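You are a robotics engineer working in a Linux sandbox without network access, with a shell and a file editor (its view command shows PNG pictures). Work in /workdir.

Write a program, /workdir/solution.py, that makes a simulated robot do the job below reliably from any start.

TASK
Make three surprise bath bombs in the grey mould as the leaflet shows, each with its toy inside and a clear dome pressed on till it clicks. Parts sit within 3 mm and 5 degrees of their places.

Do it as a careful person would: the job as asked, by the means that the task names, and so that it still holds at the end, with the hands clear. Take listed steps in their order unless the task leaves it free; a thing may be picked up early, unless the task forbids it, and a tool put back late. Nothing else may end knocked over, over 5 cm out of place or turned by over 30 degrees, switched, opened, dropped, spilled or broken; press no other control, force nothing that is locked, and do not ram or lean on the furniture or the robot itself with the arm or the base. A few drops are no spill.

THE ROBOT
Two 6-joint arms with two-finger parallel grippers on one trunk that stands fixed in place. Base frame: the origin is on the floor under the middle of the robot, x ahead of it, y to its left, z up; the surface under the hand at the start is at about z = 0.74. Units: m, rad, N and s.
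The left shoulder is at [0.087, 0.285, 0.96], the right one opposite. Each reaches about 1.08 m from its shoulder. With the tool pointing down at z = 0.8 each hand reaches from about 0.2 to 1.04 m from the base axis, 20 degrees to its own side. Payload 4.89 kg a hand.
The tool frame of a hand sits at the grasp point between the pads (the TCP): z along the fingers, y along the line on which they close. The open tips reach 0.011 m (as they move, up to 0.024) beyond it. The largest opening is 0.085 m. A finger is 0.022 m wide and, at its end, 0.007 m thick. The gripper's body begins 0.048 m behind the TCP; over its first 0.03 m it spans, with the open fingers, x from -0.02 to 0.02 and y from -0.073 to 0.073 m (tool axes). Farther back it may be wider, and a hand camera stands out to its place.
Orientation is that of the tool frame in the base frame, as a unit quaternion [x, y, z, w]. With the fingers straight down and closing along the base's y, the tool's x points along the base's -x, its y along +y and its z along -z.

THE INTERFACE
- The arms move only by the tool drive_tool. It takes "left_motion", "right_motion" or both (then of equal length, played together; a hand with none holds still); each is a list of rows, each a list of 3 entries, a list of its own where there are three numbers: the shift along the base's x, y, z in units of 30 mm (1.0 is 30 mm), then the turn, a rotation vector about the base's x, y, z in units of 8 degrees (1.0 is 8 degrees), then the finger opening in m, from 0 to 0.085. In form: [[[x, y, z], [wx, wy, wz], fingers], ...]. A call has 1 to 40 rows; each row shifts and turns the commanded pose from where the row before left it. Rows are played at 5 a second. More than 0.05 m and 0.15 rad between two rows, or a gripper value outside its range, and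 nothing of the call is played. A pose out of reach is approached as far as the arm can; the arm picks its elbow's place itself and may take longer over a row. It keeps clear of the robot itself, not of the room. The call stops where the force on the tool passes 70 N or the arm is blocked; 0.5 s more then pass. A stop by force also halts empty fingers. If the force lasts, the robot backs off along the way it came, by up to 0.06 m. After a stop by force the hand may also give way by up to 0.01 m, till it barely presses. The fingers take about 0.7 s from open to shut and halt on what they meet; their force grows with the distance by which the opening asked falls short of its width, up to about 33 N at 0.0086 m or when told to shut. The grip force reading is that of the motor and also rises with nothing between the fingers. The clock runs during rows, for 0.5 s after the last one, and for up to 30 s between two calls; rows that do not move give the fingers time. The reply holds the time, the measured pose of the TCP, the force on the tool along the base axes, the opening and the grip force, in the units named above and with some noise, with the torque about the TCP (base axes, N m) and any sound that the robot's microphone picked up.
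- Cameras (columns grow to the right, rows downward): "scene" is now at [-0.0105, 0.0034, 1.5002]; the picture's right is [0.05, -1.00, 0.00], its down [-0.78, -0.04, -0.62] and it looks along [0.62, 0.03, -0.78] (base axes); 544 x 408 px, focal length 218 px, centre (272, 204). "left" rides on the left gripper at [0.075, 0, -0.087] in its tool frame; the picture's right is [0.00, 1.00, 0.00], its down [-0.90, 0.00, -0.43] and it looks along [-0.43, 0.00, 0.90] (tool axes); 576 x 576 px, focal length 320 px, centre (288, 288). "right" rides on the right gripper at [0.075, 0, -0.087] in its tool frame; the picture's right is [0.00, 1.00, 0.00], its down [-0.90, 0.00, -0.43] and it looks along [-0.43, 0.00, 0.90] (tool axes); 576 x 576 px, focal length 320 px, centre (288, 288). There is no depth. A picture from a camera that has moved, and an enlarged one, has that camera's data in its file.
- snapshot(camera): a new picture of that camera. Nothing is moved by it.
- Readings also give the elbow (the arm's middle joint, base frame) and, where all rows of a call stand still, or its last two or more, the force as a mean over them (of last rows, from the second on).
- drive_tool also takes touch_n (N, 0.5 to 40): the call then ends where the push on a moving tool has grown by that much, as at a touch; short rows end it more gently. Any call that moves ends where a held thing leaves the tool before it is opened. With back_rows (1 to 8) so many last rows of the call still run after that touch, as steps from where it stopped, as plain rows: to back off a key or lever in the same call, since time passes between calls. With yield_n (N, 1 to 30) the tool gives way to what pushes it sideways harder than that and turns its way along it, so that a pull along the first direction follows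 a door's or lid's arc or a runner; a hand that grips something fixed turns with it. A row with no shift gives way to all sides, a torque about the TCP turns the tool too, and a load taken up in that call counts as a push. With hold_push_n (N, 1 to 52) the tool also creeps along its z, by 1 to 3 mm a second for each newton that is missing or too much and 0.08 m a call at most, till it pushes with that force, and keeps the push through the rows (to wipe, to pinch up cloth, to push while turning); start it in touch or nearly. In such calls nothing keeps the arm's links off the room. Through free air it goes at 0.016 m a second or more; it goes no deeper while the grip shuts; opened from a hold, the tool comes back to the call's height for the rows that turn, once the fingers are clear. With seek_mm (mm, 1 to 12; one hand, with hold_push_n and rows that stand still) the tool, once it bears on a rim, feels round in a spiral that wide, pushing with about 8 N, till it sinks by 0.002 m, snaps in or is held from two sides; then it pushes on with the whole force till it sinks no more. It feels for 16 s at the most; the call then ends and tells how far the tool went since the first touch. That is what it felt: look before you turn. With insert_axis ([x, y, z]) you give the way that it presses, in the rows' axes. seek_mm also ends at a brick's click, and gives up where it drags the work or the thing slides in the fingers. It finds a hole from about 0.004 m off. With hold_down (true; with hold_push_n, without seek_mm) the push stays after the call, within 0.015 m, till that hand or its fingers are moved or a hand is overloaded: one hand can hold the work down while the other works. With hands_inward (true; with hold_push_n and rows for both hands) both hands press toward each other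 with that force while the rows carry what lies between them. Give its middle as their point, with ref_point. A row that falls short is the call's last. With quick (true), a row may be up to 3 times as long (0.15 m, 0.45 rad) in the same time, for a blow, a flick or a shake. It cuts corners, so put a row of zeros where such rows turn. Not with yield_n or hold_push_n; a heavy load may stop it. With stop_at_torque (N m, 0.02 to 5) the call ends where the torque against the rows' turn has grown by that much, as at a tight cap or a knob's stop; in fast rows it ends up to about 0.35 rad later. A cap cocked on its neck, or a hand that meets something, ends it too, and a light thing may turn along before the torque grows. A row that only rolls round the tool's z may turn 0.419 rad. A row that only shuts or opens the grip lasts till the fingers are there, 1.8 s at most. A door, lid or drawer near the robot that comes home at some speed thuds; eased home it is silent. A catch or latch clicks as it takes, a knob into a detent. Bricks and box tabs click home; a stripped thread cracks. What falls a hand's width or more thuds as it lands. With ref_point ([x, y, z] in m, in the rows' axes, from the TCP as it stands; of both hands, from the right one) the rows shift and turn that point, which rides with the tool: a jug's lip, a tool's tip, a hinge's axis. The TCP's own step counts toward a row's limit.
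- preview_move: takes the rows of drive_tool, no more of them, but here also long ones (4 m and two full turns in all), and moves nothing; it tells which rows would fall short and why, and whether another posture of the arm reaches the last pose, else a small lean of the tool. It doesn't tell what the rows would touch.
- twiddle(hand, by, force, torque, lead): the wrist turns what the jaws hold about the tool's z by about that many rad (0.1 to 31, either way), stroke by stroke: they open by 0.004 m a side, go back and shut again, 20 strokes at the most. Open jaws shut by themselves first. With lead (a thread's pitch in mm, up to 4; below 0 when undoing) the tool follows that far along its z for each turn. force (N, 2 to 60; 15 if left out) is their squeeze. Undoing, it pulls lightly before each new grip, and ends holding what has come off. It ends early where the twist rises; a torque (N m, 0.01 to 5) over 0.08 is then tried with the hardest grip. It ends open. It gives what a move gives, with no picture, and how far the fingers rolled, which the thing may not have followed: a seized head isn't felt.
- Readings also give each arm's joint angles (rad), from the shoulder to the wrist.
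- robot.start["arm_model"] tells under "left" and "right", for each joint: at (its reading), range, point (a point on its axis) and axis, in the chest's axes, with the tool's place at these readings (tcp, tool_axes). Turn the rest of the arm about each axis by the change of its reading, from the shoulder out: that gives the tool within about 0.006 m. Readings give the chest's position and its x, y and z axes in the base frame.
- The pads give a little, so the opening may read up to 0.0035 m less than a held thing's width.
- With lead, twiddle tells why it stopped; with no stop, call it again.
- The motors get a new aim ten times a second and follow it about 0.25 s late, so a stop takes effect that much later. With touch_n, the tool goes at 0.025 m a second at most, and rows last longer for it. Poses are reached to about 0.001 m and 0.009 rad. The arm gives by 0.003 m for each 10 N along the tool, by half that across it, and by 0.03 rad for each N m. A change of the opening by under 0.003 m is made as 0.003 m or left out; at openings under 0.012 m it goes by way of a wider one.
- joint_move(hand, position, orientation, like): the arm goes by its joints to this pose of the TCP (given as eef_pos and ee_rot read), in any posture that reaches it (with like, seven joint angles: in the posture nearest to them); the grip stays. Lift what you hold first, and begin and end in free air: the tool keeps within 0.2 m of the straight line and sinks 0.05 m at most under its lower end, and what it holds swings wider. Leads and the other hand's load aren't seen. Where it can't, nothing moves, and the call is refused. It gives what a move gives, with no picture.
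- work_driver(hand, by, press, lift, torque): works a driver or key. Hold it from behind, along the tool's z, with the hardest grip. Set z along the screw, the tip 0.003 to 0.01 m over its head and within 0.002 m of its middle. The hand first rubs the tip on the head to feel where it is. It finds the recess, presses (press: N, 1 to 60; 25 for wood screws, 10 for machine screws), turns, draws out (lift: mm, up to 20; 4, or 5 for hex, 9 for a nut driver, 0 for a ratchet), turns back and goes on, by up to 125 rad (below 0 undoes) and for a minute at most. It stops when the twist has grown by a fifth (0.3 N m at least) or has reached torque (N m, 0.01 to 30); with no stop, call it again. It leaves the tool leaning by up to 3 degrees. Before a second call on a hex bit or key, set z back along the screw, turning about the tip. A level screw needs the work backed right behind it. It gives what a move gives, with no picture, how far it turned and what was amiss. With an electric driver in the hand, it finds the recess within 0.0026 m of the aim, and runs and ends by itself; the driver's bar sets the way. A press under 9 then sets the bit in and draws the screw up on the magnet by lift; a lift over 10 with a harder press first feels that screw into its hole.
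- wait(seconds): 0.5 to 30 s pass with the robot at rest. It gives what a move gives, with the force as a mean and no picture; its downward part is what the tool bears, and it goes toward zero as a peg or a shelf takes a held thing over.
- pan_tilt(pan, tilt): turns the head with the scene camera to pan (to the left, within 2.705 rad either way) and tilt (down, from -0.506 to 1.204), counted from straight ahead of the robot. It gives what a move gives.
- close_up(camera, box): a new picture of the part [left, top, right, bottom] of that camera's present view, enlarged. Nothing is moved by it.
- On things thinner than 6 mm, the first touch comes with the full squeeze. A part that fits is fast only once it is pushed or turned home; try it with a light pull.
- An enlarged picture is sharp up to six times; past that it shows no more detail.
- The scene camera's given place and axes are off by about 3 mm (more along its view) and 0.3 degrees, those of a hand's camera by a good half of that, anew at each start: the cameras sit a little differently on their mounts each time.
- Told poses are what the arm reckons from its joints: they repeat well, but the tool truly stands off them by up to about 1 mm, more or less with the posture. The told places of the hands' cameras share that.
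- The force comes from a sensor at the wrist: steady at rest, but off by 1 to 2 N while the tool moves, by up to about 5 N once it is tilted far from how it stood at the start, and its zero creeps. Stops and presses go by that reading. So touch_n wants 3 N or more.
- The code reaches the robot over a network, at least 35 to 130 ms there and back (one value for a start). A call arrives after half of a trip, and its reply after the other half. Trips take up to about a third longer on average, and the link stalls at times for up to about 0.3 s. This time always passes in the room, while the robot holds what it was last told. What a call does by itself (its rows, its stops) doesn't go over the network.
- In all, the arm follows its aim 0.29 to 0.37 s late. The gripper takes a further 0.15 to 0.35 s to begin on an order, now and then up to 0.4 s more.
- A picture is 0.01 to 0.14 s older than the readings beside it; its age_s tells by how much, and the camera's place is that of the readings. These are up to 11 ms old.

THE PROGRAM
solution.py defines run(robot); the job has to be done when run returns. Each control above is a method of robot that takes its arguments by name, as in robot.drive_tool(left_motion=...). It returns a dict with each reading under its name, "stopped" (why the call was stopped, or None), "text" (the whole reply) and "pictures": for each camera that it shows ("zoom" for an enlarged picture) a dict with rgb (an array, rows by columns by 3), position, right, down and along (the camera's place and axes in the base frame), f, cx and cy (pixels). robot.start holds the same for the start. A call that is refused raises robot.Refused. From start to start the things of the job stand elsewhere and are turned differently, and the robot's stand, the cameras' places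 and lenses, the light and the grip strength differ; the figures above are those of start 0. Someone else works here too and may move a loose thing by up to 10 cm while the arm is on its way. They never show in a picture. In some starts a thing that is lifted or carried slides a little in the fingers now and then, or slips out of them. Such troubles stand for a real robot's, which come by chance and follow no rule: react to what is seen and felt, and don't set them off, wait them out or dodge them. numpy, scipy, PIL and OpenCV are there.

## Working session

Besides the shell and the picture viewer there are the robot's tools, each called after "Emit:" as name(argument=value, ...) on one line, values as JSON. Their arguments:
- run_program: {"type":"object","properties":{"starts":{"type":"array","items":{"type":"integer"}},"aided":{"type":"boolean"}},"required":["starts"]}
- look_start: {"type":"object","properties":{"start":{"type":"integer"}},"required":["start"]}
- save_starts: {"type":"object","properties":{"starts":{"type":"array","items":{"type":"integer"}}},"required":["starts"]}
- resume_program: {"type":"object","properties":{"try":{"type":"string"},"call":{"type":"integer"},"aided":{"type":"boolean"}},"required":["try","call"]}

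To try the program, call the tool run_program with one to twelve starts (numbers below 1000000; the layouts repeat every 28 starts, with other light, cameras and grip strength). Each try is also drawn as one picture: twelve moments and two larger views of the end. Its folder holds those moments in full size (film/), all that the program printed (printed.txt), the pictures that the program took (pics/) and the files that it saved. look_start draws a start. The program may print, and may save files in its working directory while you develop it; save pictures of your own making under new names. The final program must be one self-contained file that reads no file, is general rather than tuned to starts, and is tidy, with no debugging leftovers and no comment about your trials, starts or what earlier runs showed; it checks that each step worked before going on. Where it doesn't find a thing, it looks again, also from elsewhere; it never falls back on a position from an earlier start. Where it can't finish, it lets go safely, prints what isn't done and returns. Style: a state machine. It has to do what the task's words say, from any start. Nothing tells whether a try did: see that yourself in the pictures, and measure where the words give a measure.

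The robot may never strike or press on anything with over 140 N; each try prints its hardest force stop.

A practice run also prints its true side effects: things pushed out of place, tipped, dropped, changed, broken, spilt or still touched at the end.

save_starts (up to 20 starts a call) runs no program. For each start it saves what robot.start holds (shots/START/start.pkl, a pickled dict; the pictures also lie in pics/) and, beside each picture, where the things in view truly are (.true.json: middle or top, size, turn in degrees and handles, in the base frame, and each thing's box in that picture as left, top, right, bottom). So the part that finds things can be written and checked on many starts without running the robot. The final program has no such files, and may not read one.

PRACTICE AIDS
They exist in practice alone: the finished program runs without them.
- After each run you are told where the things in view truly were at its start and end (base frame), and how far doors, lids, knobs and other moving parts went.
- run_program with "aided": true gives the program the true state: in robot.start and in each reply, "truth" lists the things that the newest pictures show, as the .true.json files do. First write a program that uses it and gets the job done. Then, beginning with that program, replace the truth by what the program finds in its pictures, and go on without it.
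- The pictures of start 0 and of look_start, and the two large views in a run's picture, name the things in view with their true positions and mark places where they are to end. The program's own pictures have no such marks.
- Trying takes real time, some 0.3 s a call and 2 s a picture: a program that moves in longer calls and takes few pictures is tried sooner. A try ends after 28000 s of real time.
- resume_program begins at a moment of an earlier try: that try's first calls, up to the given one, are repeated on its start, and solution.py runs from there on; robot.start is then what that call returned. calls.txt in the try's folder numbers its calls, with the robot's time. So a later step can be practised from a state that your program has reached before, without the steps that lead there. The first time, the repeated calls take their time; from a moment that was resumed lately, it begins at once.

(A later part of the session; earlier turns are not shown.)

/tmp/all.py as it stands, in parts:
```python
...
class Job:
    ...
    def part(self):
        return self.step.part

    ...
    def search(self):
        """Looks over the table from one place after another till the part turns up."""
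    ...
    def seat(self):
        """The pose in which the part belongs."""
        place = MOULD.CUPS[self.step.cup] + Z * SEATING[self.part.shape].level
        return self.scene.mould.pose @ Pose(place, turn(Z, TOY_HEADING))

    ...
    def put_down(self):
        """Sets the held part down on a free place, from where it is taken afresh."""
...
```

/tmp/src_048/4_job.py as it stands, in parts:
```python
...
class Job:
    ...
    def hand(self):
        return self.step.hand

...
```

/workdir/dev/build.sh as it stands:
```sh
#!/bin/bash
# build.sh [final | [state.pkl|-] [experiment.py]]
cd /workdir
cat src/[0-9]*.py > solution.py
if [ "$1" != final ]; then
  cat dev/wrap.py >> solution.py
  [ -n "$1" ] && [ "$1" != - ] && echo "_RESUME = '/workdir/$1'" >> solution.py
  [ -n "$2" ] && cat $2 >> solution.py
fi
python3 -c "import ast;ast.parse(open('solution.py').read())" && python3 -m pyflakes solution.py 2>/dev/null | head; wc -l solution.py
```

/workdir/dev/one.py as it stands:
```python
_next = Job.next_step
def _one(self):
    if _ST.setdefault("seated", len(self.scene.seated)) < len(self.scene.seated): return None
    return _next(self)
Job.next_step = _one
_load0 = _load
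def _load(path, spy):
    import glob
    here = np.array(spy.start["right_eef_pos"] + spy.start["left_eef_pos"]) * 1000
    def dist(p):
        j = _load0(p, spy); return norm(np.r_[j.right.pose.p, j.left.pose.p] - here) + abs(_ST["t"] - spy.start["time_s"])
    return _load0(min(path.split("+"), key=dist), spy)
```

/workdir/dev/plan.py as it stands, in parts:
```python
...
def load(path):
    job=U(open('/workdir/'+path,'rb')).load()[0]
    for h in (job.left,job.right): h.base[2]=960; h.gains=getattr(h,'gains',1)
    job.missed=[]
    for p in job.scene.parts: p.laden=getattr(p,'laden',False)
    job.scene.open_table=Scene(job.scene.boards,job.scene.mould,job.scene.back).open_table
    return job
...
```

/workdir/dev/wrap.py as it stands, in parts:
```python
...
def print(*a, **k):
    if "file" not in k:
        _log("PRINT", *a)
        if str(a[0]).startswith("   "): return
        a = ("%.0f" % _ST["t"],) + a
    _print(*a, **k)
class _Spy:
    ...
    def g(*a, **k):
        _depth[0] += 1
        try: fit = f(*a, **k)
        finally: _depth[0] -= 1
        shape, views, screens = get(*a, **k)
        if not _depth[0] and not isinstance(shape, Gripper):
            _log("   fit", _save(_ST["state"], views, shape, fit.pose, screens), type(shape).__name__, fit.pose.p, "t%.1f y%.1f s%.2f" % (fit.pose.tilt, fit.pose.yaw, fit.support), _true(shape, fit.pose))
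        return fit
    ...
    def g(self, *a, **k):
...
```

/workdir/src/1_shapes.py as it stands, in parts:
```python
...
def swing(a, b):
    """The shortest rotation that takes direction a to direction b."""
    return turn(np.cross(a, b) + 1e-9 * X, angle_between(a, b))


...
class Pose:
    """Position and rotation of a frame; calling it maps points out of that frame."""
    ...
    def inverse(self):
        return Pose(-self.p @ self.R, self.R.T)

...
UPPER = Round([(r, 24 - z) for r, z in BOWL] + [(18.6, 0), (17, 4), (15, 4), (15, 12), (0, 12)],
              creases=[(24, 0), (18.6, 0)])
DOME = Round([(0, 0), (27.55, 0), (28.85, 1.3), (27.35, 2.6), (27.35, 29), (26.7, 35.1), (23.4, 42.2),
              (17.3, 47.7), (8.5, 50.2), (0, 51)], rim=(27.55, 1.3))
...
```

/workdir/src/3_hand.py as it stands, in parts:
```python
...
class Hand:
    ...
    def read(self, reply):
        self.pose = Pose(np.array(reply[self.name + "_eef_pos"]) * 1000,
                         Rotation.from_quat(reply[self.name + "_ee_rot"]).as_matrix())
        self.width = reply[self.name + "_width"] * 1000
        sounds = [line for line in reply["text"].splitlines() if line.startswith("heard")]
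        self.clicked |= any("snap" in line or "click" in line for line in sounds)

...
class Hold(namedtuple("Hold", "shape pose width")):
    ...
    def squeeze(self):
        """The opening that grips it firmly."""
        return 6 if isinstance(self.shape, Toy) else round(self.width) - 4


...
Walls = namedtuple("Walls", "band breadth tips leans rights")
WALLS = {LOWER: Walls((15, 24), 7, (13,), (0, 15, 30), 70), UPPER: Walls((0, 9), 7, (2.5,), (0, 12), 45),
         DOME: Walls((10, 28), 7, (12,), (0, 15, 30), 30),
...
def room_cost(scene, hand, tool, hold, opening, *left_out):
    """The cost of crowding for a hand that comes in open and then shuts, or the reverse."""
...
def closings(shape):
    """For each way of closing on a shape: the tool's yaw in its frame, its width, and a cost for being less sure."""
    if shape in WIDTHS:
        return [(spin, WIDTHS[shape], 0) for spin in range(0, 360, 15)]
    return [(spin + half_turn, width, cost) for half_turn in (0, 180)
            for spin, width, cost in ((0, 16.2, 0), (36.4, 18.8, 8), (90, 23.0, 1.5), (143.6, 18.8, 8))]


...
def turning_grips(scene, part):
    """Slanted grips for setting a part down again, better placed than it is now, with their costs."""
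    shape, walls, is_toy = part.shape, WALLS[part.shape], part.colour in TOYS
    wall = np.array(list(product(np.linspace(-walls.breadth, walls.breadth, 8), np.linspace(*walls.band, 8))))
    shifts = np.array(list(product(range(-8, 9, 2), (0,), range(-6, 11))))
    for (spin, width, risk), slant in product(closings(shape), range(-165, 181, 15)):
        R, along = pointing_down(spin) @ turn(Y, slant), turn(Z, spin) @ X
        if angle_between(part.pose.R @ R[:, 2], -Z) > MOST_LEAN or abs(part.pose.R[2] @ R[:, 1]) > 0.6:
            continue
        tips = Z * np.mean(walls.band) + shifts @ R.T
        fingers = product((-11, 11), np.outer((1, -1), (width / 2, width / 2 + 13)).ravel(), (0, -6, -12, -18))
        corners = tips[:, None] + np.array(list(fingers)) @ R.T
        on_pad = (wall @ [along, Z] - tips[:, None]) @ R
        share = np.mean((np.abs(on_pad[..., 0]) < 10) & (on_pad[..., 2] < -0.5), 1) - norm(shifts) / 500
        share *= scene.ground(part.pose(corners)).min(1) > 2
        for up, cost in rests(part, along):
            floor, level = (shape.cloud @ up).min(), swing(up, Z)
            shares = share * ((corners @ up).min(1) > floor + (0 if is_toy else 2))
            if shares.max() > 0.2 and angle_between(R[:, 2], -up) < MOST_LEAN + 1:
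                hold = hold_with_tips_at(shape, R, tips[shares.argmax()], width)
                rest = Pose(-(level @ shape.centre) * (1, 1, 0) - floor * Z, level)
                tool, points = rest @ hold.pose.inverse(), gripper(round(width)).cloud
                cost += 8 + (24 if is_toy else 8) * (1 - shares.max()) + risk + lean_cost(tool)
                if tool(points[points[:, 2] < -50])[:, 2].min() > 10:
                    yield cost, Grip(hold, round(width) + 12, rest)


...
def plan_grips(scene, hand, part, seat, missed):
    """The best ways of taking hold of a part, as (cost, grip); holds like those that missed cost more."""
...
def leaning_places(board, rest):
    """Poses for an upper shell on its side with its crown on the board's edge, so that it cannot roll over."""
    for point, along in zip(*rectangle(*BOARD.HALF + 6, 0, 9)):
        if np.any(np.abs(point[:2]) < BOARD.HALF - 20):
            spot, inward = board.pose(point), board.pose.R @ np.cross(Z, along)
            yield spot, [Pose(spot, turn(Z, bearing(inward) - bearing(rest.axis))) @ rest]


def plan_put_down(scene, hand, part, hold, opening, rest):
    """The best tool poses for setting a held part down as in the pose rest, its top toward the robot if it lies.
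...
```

```bash
cd /workdir; python3 - <<'E'
import glob,re,collections,numpy as np
slip=collections.Counter(); carry=collections.Counter(); slides=collections.defaultdict(list); starts=collections.defaultdict(list)
for f in sorted(glob.glob('runs/*/log.txt')):
    L=open(f).read().splitlines()
    if any('DROP at' in l for l in L): continue
    kind=None
    for i,l in enumerate(L):
        m=re.search(r'(AIM|PUT_DOWN|SET_IN) (.*) w ',l)
        if m:
            n=m.group(2); kind='lower' if 'lower' in n else 'upper' if 'upper' in n else 'dome' if 'dome' in n else 'toy'
            if m.group(1)!='SET_IN': carry[kind]+=1
        m=re.search(r'held \[(.*?)\] planned \[(.*?)\]',l)
        if m:
            d=np.array(m.group(1).split(),float)-np.array(m.group(2).split(),float)
            if abs(d[2])>2: slides[kind].append(round(d[2],1)); starts[f[5:-8]].append(kind[0]+'%.0f'%d[2])
        if 'slipped out' in l: slip[kind]+=1; starts[f[5:-8]].append(kind.upper())
print(carry,slip)
for k,v in slides.items(): print(k,sorted(map(float,v)))
print({k:' '.join(v) for k,v in starts.items()})
E
sed -n '/ 797 #379/,/ 902 #/p' runs/059_start178/log.txt | cut -c1-130 | head -14
```

```text
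Counter({'toy': 313, 'upper': 301, 'dome': 250, 'lower': 236}) Counter({'upper': 18, 'toy': 9, 'lower': 7, 'dome': 1})
lower [-3.3, 2.1, 2.6, 3.4, 3.7, 6.9]
upper [-3.5, -3.0, -2.9, 2.2, 2.2]
toy [2.2, 2.2, 2.2, 2.3, 2.5, 2.7, 2.9, 3.3, 3.4, 3.5, 4.7, 5.8]
dome [2.2, 2.6, 3.1]
{'014_start7': 'LOWER', '018_start7': 'l2 l7 u2', '023_start5': 't2', '023_start8': 'd2', '024_start4': 't3', '028_start37': 'LOWER t5', '028_start38': 'l4 TOY UPPER', '028_start40': 'TOY UPPER UPPER', '031_start56': 'TOY TOY', '031_start58': 't3', '031_start66': 'l-3 u-3 u-3 u-4', '031_start67': 'LOWER', '033_start56': 't2', '033_start63': 'LOWER', '033_start66': 'l3', '033_start69': 'LOWER t3', '033_start84': 'LOWER TOY', '033_start85': 't4', '033_start86': 'UPPER', '037_start144': 'TOY UPPER', '037_start67': 't6', '037_start68': 't2 TOY d3', '037_start84': 'UPPER', '042_start119': 't2 t3', '042_start91': 'UPPER', '042_start95': 'TOY DOME', '047_start114': 'UPPER', '050_start114': 'UPPER', '056_start169': 'l3 d3', '056_start171': 'LOWER', '056_start173': 't2 TOY', '056_start178': 'UPPER UPPER UPPER UPPER u2', '057_start178': 'UPPER', '058_start114': 'UPPER', '059_start178': 'UPPER UPPER', '060_start114': 'UPPER'}
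 797 #379    fit f008 Round [623.8  86.3 766.6] t161.2 y-2.2 s0.93 err [-1.1  1.1  0.3] true t161 y43.0
 797 #379 GRASP yellow upper shell w 84.9
 797 #379    tool [621.   95.4 771.4] lean 42 roll -66 open 60 width 48 room 0.0 turning
 809 #384 PUT_DOWN yellow upper shell w 47.6
 814 #386    drive [719.4 209.8 848.5] F [-0.5, -0.6, -0.1] w 44.4 stopped in row 20 (left hand): the held thing left the tool; th
 814 #386 PRINT yellow upper shell: it slipped out
 814 #386 RECOVER yellow upper shell w 44.4
 814 #386 LOCATE yellow upper shell w 44.4
 814 #386 SEARCH yellow upper shell w 44.4
 858 #405 PRINT yellow upper shell: not found
 858 #405 RECOVER yellow upper shell w 84.9
 858 #405 LOCATE yellow upper shell w 84.9
 858 #405 SEARCH yellow upper shell w 84.9
 901 #423 PRINT yellow upper shell: not found
```

```bash
cd /workdir; python3 - <<'E'
import sys; sys.path.insert(0,'dev'); from sub import sub
sub('3_hand.py',("BOARD.HALF + 6","BOARD.HALF + 9.5"),
("(0, 12), 45)","(0, 12), 51)"),
("    for (spin, width, risk), slant in product(closings(shape), range(-165, 181, 15)):\n",
 "    for (spin, width, risk), slant in product(closings(shape), np.arange(180, -180, -7.5 if shape is UPPER else -15)):\n"),
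("return 6 if isinstance(self.shape, Toy) else round(self.width) - 4","return 6 if isinstance(self.shape, Toy) else round(self.width) - (4 if self.shape is DOME else 7)"),
('''    """Poses for an upper shell on its side with its crown on the board's edge, so that it cannot roll over."""''',
 '''    """Poses for an upper shell on its side with its crown at the board's edge, so that it cannot roll right over."""'''))
E
cd dev; cat > t_flip.py <<'E'
from plan import *
job=load('runs/056_start178/state_318.pkl'); s=job.steps[7]; job.step=s
for p,ax in (((599.5,384,766.8),(0,-.335,-.942)),((624.1,85.6,766.6),(0,.322,-.947)),((594.6,381,767),(0,-.45,-.893)),((505,230,766.8),(.335,0,-.942))):
    s.part.pose=Pose(p,swing(Z,np.array(ax))); print(p,s.part.pose.tilt)
    G=list(islice(plan_grips(job.scene,s.hand,s.part,job.seat(),[]),1)); c,g=G[0]; t=s.part.pose@g.hold.pose.inverse()
    print('  cost %.1f'%c,t.axis,'room %.1f'%room_cost(job.scene,s.hand,t,g.hold,g.opening,s.part),'down',g.put_down.tilt)
    s.hand.pose=t; c,t=next(plan_put_down(job.scene,s.hand,s.part,g.hold,g.opening,g.put_down)); print('     %.1f'%c,t.p,t.axis)
E
python3 t_flip.py
```

```text
(599.5, 384, 766.8) 160.42327443363266
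  cost 22.7 [ 0.24  0.71 -0.66] room 0.0 down 51.00000000006897
     6.3 [629.71 251.71 774.81] [-0.62 -0.62 -0.48]
(624.1, 85.6, 766.6) 161.22088212206538
  cost 22.7 [ 0.   -0.75 -0.66] room 0.0 down 51.00000000006897
     6.3 [626.28 225.66 774.81] [-0.44  0.76 -0.48]
(594.6, 381, 767) 153.25557979423928
  cost 21.4 [ 0.25  0.72 -0.65] room 0.0 down 51.00000000006897
     4.8 [633.17 244.07 776.16] [-0.78 -0.21 -0.59]
(505, 230, 766.8) 160.42327443363266
  cost 26.2 [-0.54  0.   -0.84] room 0.0 down 89.99999999981998
     4.5 [620.62  76.99 773.68] [-0.    0.61 -0.79]
```

```bash
cd /workdir; dev/build.sh runs/056_start178/state_318.pkl+/workdir/runs/050_start114/state_440.pkl+/workdir/runs/050_start114/state_460.pkl dev/one.py
```

```text
1876 solution.py
```

Emit:
resume_program(try="056_start178", call=318, aided=true)

```text
start 178: the program ran to its end; ended at 982 s after 139 calls; force stops 0; side effects: none; picture: runs/061_start178/film.png
truly, at the start (base frame, m): three cup mould middle [0.625, -0.081, 0.749], turned 90.0 degrees; lower shell middle [0.575, 0.15, 0.761], turned -90.0 degrees; tiny toy duck middle [0.599, -0.377, 0.758], turned 139.0 degrees; upper shell middle [0.663, 0.172, 0.759], turned 176.0 degrees; lower shell middle [0.521, 0.334, 0.761], turned -48.0 degrees; tiny toy fish middle [0.562, -0.334, 0.758], turned 73.0 degrees; upper shell middle [0.664, 0.091, 0.757], turned -126.0 degrees; lower shell middle [0.563, 0.219, 0.761], turned 163.0 degrees; tiny toy frog middle [0.552, -0.398, 0.758], turned -166.0 degrees; upper shell middle [0.665, 0.32, 0.759], turned -90.0 degrees; mould dome middle [0.66, -0.267, 0.773], turned -90.0 degrees; mould dome middle [0.66, -0.355, 0.773], turned -90.0 degrees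; mould dome middle [0.668, -0.456, 0.773], turned -58.0 degrees; shell board middle [0.62, 0.235, 0.744], turned -90.0 degrees; kitchen scale tare button middle [0.767, 0.34, 0.759], slid to -0.0 (shut 0.0, open 0.002); kitchen scale middle [0.853, 0.395, 0.749], turned -90.0 degrees
truly, at the end (base frame, m): three cup mould middle [0.625, -0.081, 0.749], turned 90.0 degrees; lower shell middle [0.619, -0.161, 0.761], turned -75.0 degrees; upper shell middle [0.619, -0.162, 0.783], turned 160.0 degrees; lower shell middle [0.619, -0.082, 0.761], turned -77.0 degrees; tiny toy fish middle [0.619, -0.08, 0.77], turned 60.0 degrees; upper shell middle [0.598, 0.378, 0.756], turned -106.0 degrees; lower shell middle [0.619, -0.001, 0.761], turned 148.0 degrees; upper shell middle [0.619, -0.002, 0.783], turned -118.0 degrees; mould dome middle [0.66, -0.355, 0.773], turned -90.0 degrees; mould dome middle [0.668, -0.456, 0.773], turned -58.0 degrees; leaflet middle [0.832, -0.06, 0.873], turned -90.0 degrees; shell board middle [0.62, 0.235, 0.744], turned -90.0 degrees; toy and dome board middle [0.62, -0.355, 0.744], turned -90.0 degrees; strip and cover board middle [0.67, -0.322, 0.558], turned -90.0 degrees
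truly, parts that move: kitchen scale tare button slides from 0 (shut) to 2 (open) mm: -0 at the start, -0 to -0 on the way, -0 at the end
728 yellow upper shell: what was seen is not the part
778 yellow upper shell: what was seen is not the part
823 yellow upper shell: not found
841 yellow upper shell: what was seen is not the part
885 yellow upper shell: not found
981 VERDICT BAD [('T', None), ('D', None)] | fish 1.0mm +0+0 | BAD [('U', None), ('D', None)] | frog 1.0mm -1+0 | BAD [('D', None)]
```

Emit:
resume_program(try="050_start114", call=460, aided=true)

```text
start 114: the program ran to its end; ended at 1287 s after 144 calls; force stops 0; side effects: none; picture: runs/062_start114/film.png
truly, at the start (base frame, m): three cup mould middle [0.543, -0.018, 0.749], turned -84.0 degrees; lower shell middle [0.476, 0.187, 0.761], turned -90.0 degrees; tiny toy duck middle [0.625, -0.321, 0.752], turned 3.0 degrees; upper shell middle [0.578, 0.29, 0.759], turned 122.0 degrees; lower shell middle [0.534, 0.373, 0.761], turned 38.0 degrees; upper shell middle [0.561, 0.184, 0.759], turned -172.0 degrees; lower shell middle [0.495, 0.294, 0.761], turned -76.0 degrees; upper shell middle [0.426, 0.128, 0.752], turned -42.0 degrees; mould dome middle [0.526, -0.207, 0.773], turned 95.0 degrees; mould dome middle [0.554, -0.406, 0.773], turned -86.0 degrees; leaflet middle [0.732, -0.01, 0.873], turned -90.0 degrees; measuring jug middle [0.715, -0.425, 0.812], turned -90.0 degrees; kitchen scale tare button middle [0.667, 0.39, 0.759], slid to -0.0 (shut 0.0, open 0.002); shell board middle [0.498, 0.286, 0.744], turned -90.0 degrees; lamp head middle [0.954, -0.43, 1.025], turned to 0.2 degrees (shut 0.0, open 45.0); toy and dome board middle [0.508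, -0.321, 0.744], turned -86.0 degrees
truly, at the end (base frame, m): three cup mould middle [0.543, -0.018, 0.749], turned -84.0 degrees; lower shell middle [0.541, 0.063, 0.761], turned -96.0 degrees; upper shell middle [0.541, 0.063, 0.783], turned -100.0 degrees; lower shell middle [0.549, -0.018, 0.761], turned 0.0 degrees; tiny toy fish middle [0.549, -0.017, 0.77], turned -115.0 degrees; upper shell middle [0.561, 0.184, 0.759], turned -172.0 degrees; lower shell middle [0.557, -0.096, 0.761], turned -115.0 degrees; tiny toy frog middle [0.557, -0.096, 0.77], turned -114.0 degrees; upper shell middle [0.426, 0.128, 0.752], turned -42.0 degrees; mould dome middle [0.526, -0.207, 0.773], turned 95.0 degrees; mould dome middle [0.466, -0.305, 0.773], turned 165.0 degrees; mould dome middle [0.554, -0.406, 0.773], turned -86.0 degrees; leaflet middle [0.732, -0.01, 0.873], turned -90.0 degrees; shell board middle [0.498, 0.286, 0.744], turned -90.0 degrees; toy and dome board middle [0.508, -0.321, 0.744], turned -86.0 degrees; measuring jug middle [0.715, -0.425, 0.812], turned -90.0 degrees
truly, parts that move: kitchen scale tare button slides from 0 (shut) to 2 (open) mm: -0 at the start, -0 to -0 on the way, -0 at the end; lamp head turns from 0 (shut) to 45 (open) degrees: 0.2 at the start, 0.2 to 0.2 on the way, 0.2 at the end
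1053 white upper shell: it slipped out
1234 white upper shell: it slipped out
1286 VERDICT duck 1.3mm +0+0 | BAD [('D', None)] | fish 0.4mm -1+0 | BAD [('U', None), ('D', None)] | frog 1.0mm +0+0 | BAD [('U', None), ('D', None)]
```

```bash
cd /workdir; for d in runs/061* runs/062*; do echo $d; grep -B1 -A1 "PRINT\|PUT_DOWN" $d/log.txt | grep -v "^--" >/dev/null; cut -c1-110 $d/log.txt | grep -v "APPROACH\|Mould\|GRASP\|LOCATE\|drive\|Toy" | head -16; done
```

```text
runs/061_start178
 666 #323    fit f001 Round [618.4 240.1 771.4] t179.6 y97.3 s0.83 err [-0.5  0.   0.4] true t180 y-12.0
 674 #327    fit f002 Round [618.9 240.  771.4] t179.6 y96.4 s0.89 err [-0.  -0.1  0.4] true t180 y-12.0
 674 #327    tool [627.5 240.1 775.6] lean 45 roll 2 open 60 width 48 room 0.0 turning
 687 #332 PUT_DOWN yellow upper shell w 46.7
 713 #343    fit f003 Round [598.7 380.5 758.4] t11.9 y-1.1 s0.71 err [-1.7  3.2 14.2] true t158 y-106.0
 713 #343 SEARCH yellow upper shell w 85.1
 728 #349    fit f004 Round [598.9 380.5 758.5] t16.7 y-5.0 s0.69 err [-2.3  3.5 14. ] true t158 y-106.0
 728 #349 PRINT yellow upper shell: what was seen is not the part
 728 #349 RECOVER yellow upper shell w 85.1
 728 #349 SEARCH yellow upper shell w 85.1
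 778 #369    fit f005 Round [598.9 380.6 758.1] t14.5 y-4.4 s0.73 err [-2.1  3.2 13.7] true t158 y-106.0
 778 #369 PRINT yellow upper shell: what was seen is not the part
 778 #369 RECOVER yellow upper shell w 85.1
 778 #369 SEARCH yellow upper shell w 85.1
 823 #387 PRINT yellow upper shell: not found
 823 #387 RECOVER yellow upper shell w 85.1
runs/062_start114
 981 #465    fit f001 Round [493.7 269.9 771.2] t179.5 y126.3 s0.82 err [ 0.8 -1.1  0.3] true t180 y0.0
 989 #469    fit f002 Round [493.3 270.2 771.3] t179.5 y124.6 s0.92 err [ 0.4 -0.9  0.3] true t180 y0.0
 989 #469    tool [501.9 270.1 775.5] lean 45 roll 1 open 60 width 48 room 0.0 turning
1000 #474 PUT_DOWN white upper shell w 48.0
1026 #485    fit f003 Round [521.4 439.7 764.1] t179.3 y176.9 s0.84 err [ 1.5 -0.3  0.1] true t180 y-85.0
1034 #489    fit f004 Round [520.7 439.1 764.1] t179.3 y175.1 s0.91 err [ 0.9 -0.9  0.1] true t180 y-85.0
1034 #489    tool [525.  446.6 768.3] lean 45 roll 21 open 60 width 48 room 0.0 turning
1045 #494 PUT_DOWN white upper shell w 47.6
1053 #496 PRINT white upper shell: it slipped out
1053 #496 RECOVER white upper shell w 41.2
1055 #498 SEARCH white upper shell w 40.4
1072 #505    fit f005 Round [494.5 453.2 764.4] t179.3 y158.8 s0.81 err [ 0.7 -0.8  0.5] true t180 y177.0
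1080 #509    fit f006 Round [494.3 453.  764.5] t179.3 y158.1 s0.88 err [ 0.4 -1.   0.5] true t180 y177.0
1080 #509    tool [501.7 457.4 768.7] lean 45 roll 3 open 60 width 48 room 0.0 turning
1092 #514 PUT_DOWN white upper shell w 47.6
1118 #525    fit f007 Round [517.8 436.3 764. ] t179.2 y164.3 s0.84 err [ 1.  -0.7 -0. ] true t180 y47.0
```

```bash
cd /workdir; wc -l src/*.py; cat dev/build.sh; ls dev; ls runs | tail -20
```

```text
  383 src/1_shapes.py
  392 src/2_vision.py
  454 src/3_hand.py
  498 src/4_job.py
 1727 total
#!/bin/bash
# build.sh [final | [state.pkl|-] [experiment.py]]
cd /workdir
cat src/[0-9]*.py > solution.py
if [ "$1" != final ]; then
  cat dev/wrap.py >> solution.py
  [ -n "$1" ] && [ "$1" != - ] && echo "_RESUME = '/workdir/$1'" >> solution.py
  [ -n "$2" ] && cat $2 >> solution.py
fi
python3 -c "import ast;ast.parse(open('solution.py').read())" && python3 -m pyflakes solution.py 2>/dev/null | head; wc -l solution.py
base.py
build.sh
e1.py
e2.py
e3.py
e4.py
e5.py
e6.py
e_drop.py
e_torque.py
fit_leaf.py
fit_mould.py
fit_pad.py
fit_rev.py
fit_rev2.py
fit_toy.py
geo.py
lib.py
offs.py
one.py
plan.py
sheet.py
stack.py
stats.py
sub.py
sum.py
t_back.py
t_ball.py
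t_catch.py
t_chart.py
t_col.py
t_dome.py
t_flip.py
t_mould.py
t_pad.py
t_rim.py
t_round.py
t_toy.py
t_wb.py
t_x.py
toys.pkl
trace.py
wrap.py
zerr.py
054_start114
055_start117
056_start168
056_start169
056_start170
056_start171
056_start172
056_start173
056_start174
056_start175
056_start176
056_start177
056_start178
056_start179
057_start178
058_start114
059_start178
060_start114
061_start178
062_start114
```

```bash
cd /workdir; cat src/3_hand.py
```

```text
# ---------------------------------------------------------------- hands

APPROACH, MOST_LEAN = 55.0, 62.0


class Trouble(Exception):
    """A move or a check did not go as it should."""


def pointing_down(yaw):
    """The tool's rotation with the fingers down; at yaw 0 the camera is on the robot's side."""
    return turn(Z, yaw) @ np.diag([-1.0, 1.0, -1.0])


class Hand:
    """One arm with its gripper and camera."""

    CAMERA = np.array([75.0, 0.0, -87.0])
    OPEN, WRIST, REACH = 85, 242, 820

    def __init__(self, robot, name, side):
        self.robot, self.name, self.side = robot, name, side
        model = robot.start["arm_model"][name]
        self.base = np.add(model["point"][0], robot.start["chest position"]) * 1000
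        self.elbow_out = abs(np.subtract(model["tcp"], model["point"][0]) @ model["axis"][1]) * 1000
        self.camera_offset = np.zeros(3)
        self.asked, self.held, self.clicked = self.OPEN, None, False
        self.read(robot.start)
        self.lens = View(robot.start["pictures"][name], self.pose, self.width)
        self.gains = white_balance(self.lens)

    def read(self, reply):
        self.pose = Pose(np.array(reply[self.name + "_eef_pos"]) * 1000,
                         Rotation.from_quat(reply[self.name + "_ee_rot"]).as_matrix())
        self.width = reply[self.name + "_width"] * 1000
        sounds = [line for line in reply["text"].splitlines() if line.startswith("heard")]
        self.clicked |= any("snap" in line or "click" in line for line in sounds)

    def wrist(self, pose):
        """The arm's bearing and the roll of its last joint at a tool pose."""
        out = (pose.p - self.WRIST * pose.axis - self.base)[:2]
        swivel = bearing(out) + self.side * np.degrees(np.arcsin(min(1, self.elbow_out / norm(out))))
        ahead = np.cross(pose.axis, turn(Z, swivel) @ Y)
        return swivel, np.degrees(np.arctan2(np.cross(ahead, pose.R[:, 0]) @ pose.axis, -ahead @ pose.R[:, 0]))

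    def wrist_joints(self, pose):
        """Where the wrist's last two bends lie at a tool pose."""
        ahead = unit(np.cross(pose.axis, turn(Z, self.wrist(pose)[0]) @ Y))
        return pose.p - self.WRIST * pose.axis - np.outer((0, 100), ahead)

    def spare_reach(self, pose):
        """By how much the upper arm and forearm could still stretch at a tool pose."""
        span = norm(self.wrist_joints(pose)[1] - self.base)
        return self.REACH - np.sqrt(max(0, span ** 2 - self.elbow_out ** 2))

    def way(self, start, goal, step=35.0):
        """Poses on the straight way to a goal, rolling the way round that the wrist allows."""
        ends = []
        for pose in (start, goal):
            lean, about = swing(-Z, pose.axis), sum(self.wrist(pose))
            yaw = Pose(R=lean.T @ pose.R @ pointing_down(0)).yaw
            ends.append(np.r_[pose.p, turn_vector(lean), about + wrap(yaw - about)])
        change = ends[1] - ends[0]
        count = int(max(norm(change[:3]) / step, (norm(change[3:6]) + abs(change[6])) / 7.5)) + 1
        return [Pose(v[:3], turn(v[3:6], norm(v[3:6])) @ pointing_down(v[6]))
                for v in np.linspace(*ends, count + 1)[1:]]

    def rows(self, poses):
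        return [[list((b.p - a.p) / 30), list(turn_vector(b.R @ a.R.T) / 8), self.asked / 1000]
                for a, b in zip([self.pose] + poses, poses)]

    def can_reach(self, pose):
        """Whether the arm can get to a pose, and from there back along the fingers and up."""
        back = pose.moved(-(APPROACH + 10) * pose.axis)
        rows = self.rows(self.way(self.pose, back)[::3] + [pose, back, back.moved(Z * 60)])
        try:
            return "fall short" not in self.robot.preview_move(**{self.name + "_motion": rows})["text"]
        except self.robot.Refused:
            return False

    def drive(self, poses, **options):
        """Plays the poses and returns the last reply; a lost load is a trouble."""
        poses = poses + poses[-1:]
        while poses:
            batch, poses = poses[:40], poses[40:]
            reply = self.robot.drive_tool(**{self.name + "_motion": self.rows(batch)}, **options)
            self.read(reply)
            if self.held and self.width < self.asked + 1:
                self.held = None
                raise Trouble("it slipped out")
            if reply["stopped"]:
                break
        return reply

    def follow(self, poses):
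        """Goes through free air."""
        stopped = self.drive(poses)["stopped"]
        if not stopped and norm(self.pose.p - poses[-1].p) > 3:
            stopped = self.drive(self.way(self.pose, poses[-1]))["stopped"]
        if stopped or norm(self.pose.p - poses[-1].p) > 6:
            raise Trouble("the hand was held up")

    def go(self, goal, step=35.0):
        self.follow(self.way(self.pose, goal, step))

    def shift(self, by, step=10.0):
        self.go(self.pose.moved(by), step)

    def feel(self, goal, force, step):
        """Goes toward a goal till it touches; returns the reply."""
        return self.drive(self.way(self.pose, goal, step), touch_n=force)

    def fingers(self, opening):
        if opening != self.asked:
            self.asked = opening
            self.drive([self.pose] * 3)

    def cloud(self):
        """Points on the hand and on what it holds, in the tool frame."""
        points = gripper(round(self.width)).cloud
        return np.concatenate([points, self.held.pose(self.held.shape.cloud)]) if self.held else points

    def viewpoint(self, point, yaw, slant, height):
        """The tool pose whose camera is so high over a point and sees it at that slant."""
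        R = pointing_down(yaw)
        return Pose(point + height * (Z + R[:, 0] * np.tan(np.radians(slant))) - R @ self.CAMERA, R)

    def snapshot(self):
        picture = self.robot.snapshot(camera=self.name)["pictures"][self.name]
        return View(picture, self.pose, self.width, self.camera_offset, self.gains)

    def close_up(self, *balls):
        """An enlarged view that holds the given (centre, radius) balls."""
        points = np.concatenate([centre + radius * np.r_[np.eye(3), -np.eye(3)] for centre, radius in balls])
        pixels = self.lens.project(self.lens.tool(self.pose.local(points)))
        half = np.clip(np.ptp(pixels, axis=0).max() / 2, 24, self.lens.size.min() / 2)
        middle = np.clip((pixels.min(0) + pixels.max(0)) / 2, half, self.lens.size - half)
        box = [float(v) for v in np.clip(np.r_[middle - half, middle + half], 0, np.tile(self.lens.size, 2))]
        picture = self.robot.close_up(camera=self.name, box=box)["pictures"]["zoom"]
        return View(picture, self.pose, self.width, self.camera_offset, self.gains)


class Hold(namedtuple("Hold", "shape pose width")):
    """A shape between the pads: its pose in the tool frame and its width there."""

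    @property
    def squeeze(self):
        """The opening that grips it firmly."""
        return 6 if isinstance(self.shape, Toy) else round(self.width) - (4 if self.shape is DOME else 7)


# ---------------------------------------------------------------- the table

class Scene:
    """What is known of the table: where things are, and how much room there is between them."""

    DEPTH = 275     # from the leaflet's foot to the table's front edge
    CLUTTER = [((10, -900, 0), (900, -520, 80)),        # tray, from the middle of the leaflet's foot
               ((4, 350, 0), (900, 900, 25)),           # scale
               ((150, -900, 0), (900, 900, 150))]       # the row at the back

    def __init__(self, boards, mould, leaflet_foot):
        self.boards, self.mould, self.back = boards, mould, leaflet_foot
        self.parts, self.seated = [], {}
        cells = np.insert(Chart.CELLS, 2, TABLE + 20, -1)
        self.open_table = (self.behind(cells) > 5) & (cells[..., 0] > self.back - self.DEPTH - 15)

    def others(self, *left_out):
        return [part for part in self.parts if part.pose and part not in left_out]

    def place_mould(self, pose):
        self.mould.pose = pose
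        for part, in_mould in self.seated.items():
            part.pose = pose @ in_mould

    def ground(self, points):
        """The distance from the table, the boards and the mould."""
        table = box_distance(points, (self.back - self.DEPTH, -2000, 0), (2000, 2000, TABLE))
        return np.min([table] + [thing.distance(points) for thing in self.boards + [self.mould]], 0)

    def height(self, x, y):
        """The level of the table, board or mould at a place."""
        return max(TABLE, TABLE + 20 - self.ground(np.array([x, y, TABLE + 20])) // 0.5 * 0.5)

    def behind(self, points):
        """The distance from the leaning leaflet and the things that stand beside it."""
        points = points - (self.back, np.mean([board.pose.p[1] for board in self.boards]), TABLE)
        leaflet = np.maximum(points @ (-0.81, 0, 0.58), np.abs(points[..., 1]) - 222)
        jug = np.maximum(box_distance(points, (77, -440, 0), (77, -386, 900)) - 61, points[..., 2] - 147)
        return np.min([leaflet, jug] + [box_distance(points, *box) for box in self.CLUTTER], 0)

    def crowding(self, points, *left_out):
        """A cost that grows as the points come near anything; from 20 on they would strike it."""
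        low = points[points[:, 2] < TABLE + 90]
        gap = self.behind(points).min()
        cost = max(0, 8 - gap) * 0.8 + max(0, -gap) * 2
        if len(low):
            gap = self.ground(low).min()
            cost += max(0, 2 - gap) + max(0, 0.7 - gap) * 30
            for part in self.others(*left_out):
                near = low[norm(low - part.centre) < 55]
                gap = part.distance(near).min() if len(near) else np.inf
                cost += max(0, 9 - gap) * 0.5 + max(0, 2.5 - gap) * 4
        return cost

    def rest(self, shape, pose, sight):
        """Moves a measured pose along the line of sight till the shape lies on what is under it."""
        gap = self.ground(pose(shape.cloud)).min()
        lies_flat = pose.tilt < 3 or isinstance(shape, Toy)
        return pose.moved(sight * gap / -sight[2]) if lies_flat and abs(gap) < 3.5 else pose

    def bears(self, part, pose):
        """Whether a part at this pose would rest on something, neither afloat nor sunk in."""
        points = pose(part.shape.cloud)
        gap = self.ground(points).min()
        return gap > -6 and min([gap] + [other.distance(points).min() for other in self.others(part)]) < 6

    def refresh(self, views, left_out=(), barred=(), strict=True):
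        """Finds anew the loose parts that are not where they were, or were not found yet.

        Unless strict, it also takes domes that have tipped over, and spots that may be something else.
        """
        chart = Chart(views, TABLE + 18)
        loose = [part for part in self.parts if part not in self.seated and part not in left_out]
        scores = {}
        for part in loose:
            if part.colour in scores:
                continue
            if part.shape is DOME:
                scores[None] = Chart(views, TABLE + 7).rims(27.4)
                if not strict:
                    scores[None] = np.maximum(scores[None], Chart(views, TABLE + 42).rims(27.4, (0.2, 0.4)))
            else:
                scores[part.colour] = chart.blobs(part.colour, *((7, 16) if part.colour in TOYS else (20, 30)))
        seen = chart.mean_in_ring(chart.seen, 0, 30)
        for part in loose:
            if part.pose:
                around = norm(chart.CELLS - part.centre[:2]) < 14
                if around.any() and seen[around].min() > 0.97 and scores[part.colour][around].max() < self.least(part):
                    part.pose = None
        for part in loose:
            if not part.pose:
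                free = self.open_table.copy()
                for other in self.others():
                    if other.colour == part.colour or (strict and other.colour in LOOK_ALIKES.get(part.colour, ())):
                        free &= norm(chart.CELLS - other.centre[:2]) > other.shape.radius + 0.6 * part.shape.radius
                if strict and part.colour in ("white", "frog", None):
                    free &= self.mould.distance(np.insert(chart.CELLS, 2, TABLE, -1)) > 8
                for place in barred:
                    free &= norm(chart.CELLS - place[:2]) > 20
                for _, (x, y) in chart.peaks(scores[part.colour] * free, self.least(part), 30, 1):
                    part.pose = Pose((x, y, self.height(x, y)))

    @staticmethod
    def least(part):
        """The score from which a part counts as seen."""
        return 0.68 if part.shape is DOME else 0.55 if part.colour == "white" else 0.4


# ---------------------------------------------------------------- grips

Grip = namedtuple("Grip", "hold opening put_down")

# For each shape: the heights and half the breadth of the wall that the pads take, the heights of the
# fingertips and the leans for setting it in, and the tilt from which it still falls upright.
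Walls = namedtuple("Walls", "band breadth tips leans rights")
WALLS = {LOWER: Walls((15, 24), 7, (13,), (0, 15, 30), 70), UPPER: Walls((0, 9), 7, (2.5,), (0, 12), 51),
         DOME: Walls((10, 28), 7, (12,), (0, 15, 30), 30),
         **{shape: Walls((0, 13), 3, (8, 9.5), (0,), 28) for shape in TOYS.values()}}
WIDTHS = {LOWER: 47.7, UPPER: 48, DOME: 55}


def cheapest(options, further_cost):
    """Yields (cost, option) pairs from the best on, working out the dear further cost only where it matters."""
    queue = sorted((cost, i, False) for i, (cost, _) in enumerate(options))
    while queue:
        cost, i, complete = heappop(queue)
        if complete:
            yield cost, options[i][1]
        else:
            heappush(queue, (cost + further_cost(options[i][1]), i, True))


def hold_with_tips_at(shape, R, tips, width):
    """The hold in which the tool has rotation R and its fingertips at a point, in the shape's frame."""
    return Hold(shape, Pose(tips - R[:, 2] * tip_reach(width), R).inverse(), width)


def lean_cost(tool):
    return (angle_between(tool.axis, -Z) / 25) ** 2


def posture_cost(hand, tool):
    """Grows as the tool leans, the wrist rolls, and the arm stretches or, behind a leaning tool, folds."""
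    roll, spare, lean = abs(hand.wrist(tool)[1]), hand.spare_reach(tool), lean_cost(tool)
    return lean * max(1, (spare - 400) / 40) + roll / 120 + max(0, roll - 150) * 2 + max(0, 35 - spare) * 2


def room_cost(scene, hand, tool, hold, opening, *left_out):
    """The cost of crowding for a hand that comes in open and then shuts, or the reverse."""
    wide, shut = gripper(opening).cloud, gripper(round(hold.width)).cloud
    points = [shut, wide, wide - Z * APPROACH] + [wide[wide[:, 2] > -45] - Z * back for back in (15, 30, 45)]
    joints = hand.wrist_joints(tool)
    gap = min(scene.ground(joints).min() - 40, scene.behind(joints).min()) - 65
    return scene.crowding(tool(np.concatenate(points)), *left_out) + max(0, -gap)


def closings(shape):
    """For each way of closing on a shape: the tool's yaw in its frame, its width, and a cost for being less sure."""
    if shape in WIDTHS:
        return [(spin, WIDTHS[shape], 0) for spin in range(0, 360, 15)]
    return [(spin + half_turn, width, cost) for half_turn in (0, 180)
            for spin, width, cost in ((0, 16.2, 0), (36.4, 18.8, 8), (90, 23.0, 1.5), (143.6, 18.8, 8))]


def head_holds(shape):
    """Holds across a toy's head, which stands out of the shell that it sits in."""
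    return [hold_with_tips_at(shape, pointing_down(spin), Z * 16.5, 14.0) for spin in (0, 180)]


def seating_grips(shape):
    """Grips from above with which a part can go straight into its seat, with their costs."""
    walls = WALLS[shape]
    leans = {side * lean for lean in walls.leans for side in (1, -1)}
    for (spin, width, risk), height, lean, (margin, cost) in product(
            closings(shape), walls.tips, leans, ((14, 0), (8, 1.5))):
        tips = Z * (height + 11 * abs(np.sin(np.radians(lean))))
        hold = hold_with_tips_at(shape, pointing_down(spin) @ turn(Y, lean), tips, width)
        yield risk + cost + abs(lean) / 3 + height - walls.tips[0], Grip(hold, round(width) + margin, None)
    if shape not in WIDTHS:
        yield from ((12, Grip(hold, 26, None)) for hold in head_holds(shape))


def rests(part, along):
    """Which way of the part may be up when it is set down, and at what cost.

    It is let go upright or about to fall upright, else on its side, else as it lies now;
    a shell with a toy in it is tipped till that falls out.
    """
    rights = WALLS[part.shape].rights
    tilts = [(share * rights, 4 * share ** 2) for share in (0, 0.5, -0.5, 1, -1)]
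    if part.pose.tilt > 100 and rights < 60:
        tilts += [(90, 14), (-90, 14)]
    if part.laden:
        tilts = [(120, 0), (-120, 0)]
    ups = [(turn(np.cross(Z, along), tilt) @ Z, cost) for tilt, cost in tilts]
    return ups + [(part.pose.R[2], 30)] * (part.pose.tilt > 45)


def turning_grips(scene, part):
    """Slanted grips for setting a part down again, better placed than it is now, with their costs."""
    shape, walls, is_toy = part.shape, WALLS[part.shape], part.colour in TOYS
    wall = np.array(list(product(np.linspace(-walls.breadth, walls.breadth, 8), np.linspace(*walls.band, 8))))
    shifts = np.array(list(product(range(-8, 9, 2), (0,), range(-6, 11))))
    for (spin, width, risk), slant in product(closings(shape), np.arange(180, -180, -7.5 if shape is UPPER else -15)):
        R, along = pointing_down(spin) @ turn(Y, slant), turn(Z, spin) @ X
        if angle_between(part.pose.R @ R[:, 2], -Z) > MOST_LEAN or abs(part.pose.R[2] @ R[:, 1]) > 0.6:
            continue
        tips = Z * np.mean(walls.band) + shifts @ R.T
        fingers = product((-11, 11), np.outer((1, -1), (width / 2, width / 2 + 13)).ravel(), (0, -6, -12, -18))
        corners = tips[:, None] + np.array(list(fingers)) @ R.T
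        on_pad = (wall @ [along, Z] - tips[:, None]) @ R
        share = np.mean((np.abs(on_pad[..., 0]) < 10) & (on_pad[..., 2] < -0.5), 1) - norm(shifts) / 500
        share *= scene.ground(part.pose(corners)).min(1) > 2
        for up, cost in rests(part, along):
            floor, level = (shape.cloud @ up).min(), swing(up, Z)
            shares = share * ((corners @ up).min(1) > floor + (0 if is_toy else 2))
            if shares.max() > 0.2 and angle_between(R[:, 2], -up) < MOST_LEAN + 1:
                hold = hold_with_tips_at(shape, R, tips[shares.argmax()], width)
                rest = Pose(-(level @ shape.centre) * (1, 1, 0) - floor * Z, level)
                tool, points = rest @ hold.pose.inverse(), gripper(round(width)).cloud
                cost += 8 + (24 if is_toy else 8) * (1 - shares.max()) + risk + lean_cost(tool)
                if tool(points[points[:, 2] < -50])[:, 2].min() > 10:
                    yield cost, Grip(hold, round(width) + 12, rest)


def plucking_grips(part):
    """Grips from above on a part however it lies, only to set it down where there is more room."""
    points = part.pose(part.shape.cloud)
    rest = Pose(part.pose.p - (*part.centre[:2], points[:, 2].min()), part.pose.R)
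    for yaw, lean, height in product(range(0, 360, 15), range(-30, 31, 15), (-4, -1, 2)):
        R = pointing_down(yaw) @ turn(Y, lean)
        span = (points - part.centre) @ R[:, 1]
        tips = part.centre + R[:, 1] * (span.max() + span.min()) / 2 + Z * height
        width = np.ptp(span)
        hold = hold_with_tips_at(part.shape, part.pose.R.T @ R, part.pose.local(tips), width)
        yield 35 + height + 10 * width / part.shape.radius, Grip(hold, round(width) + 9, rest)


def plan_grips(scene, hand, part, seat, missed):
    """The best ways of taking hold of a part, as (cost, grip); holds like those that missed cost more."""
    def ranked(grips):
        options = []
        for cost, grip in grips:
            tool = part.pose @ grip.hold.pose.inverse()
            cost += posture_cost(hand, tool) + 3 * max(0, angle_between(tool.axis, -Z) - MOST_LEAN)
            options.append((cost + 5 * sum(np.trace(hold.pose.R.T @ grip.hold.pose.R) > 2.9 for hold in missed), grip))
        return cheapest(options, lambda grip: room_cost(
            scene, hand, part.pose @ grip.hold.pose.inverse(), grip.hold, grip.opening, part))

    grips = [(cost + (part.colour in TOYS) * posture_cost(hand, seat @ grip.hold.pose.inverse()), grip)
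             for cost, grip in seating_grips(part.shape)]
    if part.laden or next(ranked(grips))[0] > 8:
        grips = [*grips * (not part.laden), *turning_grips(scene, part), *plucking_grips(part)]
    return islice(ranked(grips), 30)


def level_places(scene, rest):
    """Poses for a part that lies as in rest, all over the flat of the boards and the table."""
    ring = np.concatenate([circle(r, count=16)[0] for r in (15, 30)])
    for x, y in product(scene.back - np.arange(60, 221, 20), np.arange(-480, 481, 30)):
        spot = np.array([x, y, scene.height(x, y)])
        if np.ptp(scene.ground(spot + ring + Z * 3)) < 1 and spot[2] < TABLE + 9:
            yield spot, [Pose(spot, turn(Z, yaw)) @ rest for yaw in range(0, 360, 30)]


def leaning_places(board, rest):
    """Poses for an upper shell on its side with its crown at the board's edge, so that it cannot roll right over."""
    for point, along in zip(*rectangle(*BOARD.HALF + 9.5, 0, 9)):
        if np.any(np.abs(point[:2]) < BOARD.HALF - 20):
            spot, inward = board.pose(point), board.pose.R @ np.cross(Z, along)
            yield spot, [Pose(spot, turn(Z, bearing(inward) - bearing(rest.axis))) @ rest]


def plan_put_down(scene, hand, part, hold, opening, rest):
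    """The best tool poses for setting a held part down as in the pose rest, its top toward the robot if it lies.

    Good places have room round them and are near the middle of the hand's own board, but not where the part was.
    """
    board, points = scene.boards[hand.side < 0], gripper(round(hold.width)).cloud
    rolls = part.shape is UPPER and abs(rest.tilt - 90) < 30
    options, tips = [], points[points[:, 2] > 0]
    for spot, poses in leaning_places(board, rest) if rolls else level_places(scene, rest):
        room = min([60] + [norm(spot[:2] - other.centre[:2]) - other.shape.radius for other in scene.others(part)])
        if min(room, scene.mould.distance(spot) + 10) < part.shape.radius + 16:
            continue
        cost = norm(spot - board.centre) / 120 + (60 - room) / 15 + 3 * (abs(scene.back - 125 - spot[0]) > 75)
        cost += 2 * (norm(spot - hand.pose.p) < 60)
        for pose in poses:
            tool = pose @ hold.pose.inverse()
            tool = tool.moved(Z * max(0, spot[2] + 1.5 - tool(tips)[:, 2].min()))
            options.append((cost + 6 * pose.axis[0] * (rest.tilt > 80) + posture_cost(hand, tool), tool))
    return islice(cheapest(options, lambda tool: room_cost(scene, hand, tool, hold, opening, part)), 60)


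def plan_seating(scene, hand, part, seat, below):
    """The turn about its axis, the opening and the tool pose for letting the held part go in its seat."""
    hold, options = hand.held, []
    for spin, (margin, cost) in product(range(0, 360, 15) if part.shape in WIDTHS else (0,), ((12, 0), (7, 1.5))):
        tool = seat @ Pose(R=turn(Z, spin)) @ hold.pose.inverse()
        options.append((cost + posture_cost(hand, tool), (spin, round(hold.width) + margin, tool)))
    return next(cheapest(options, lambda o: room_cost(scene, hand, o[2], hold, o[1], part, *below)))[1]
```

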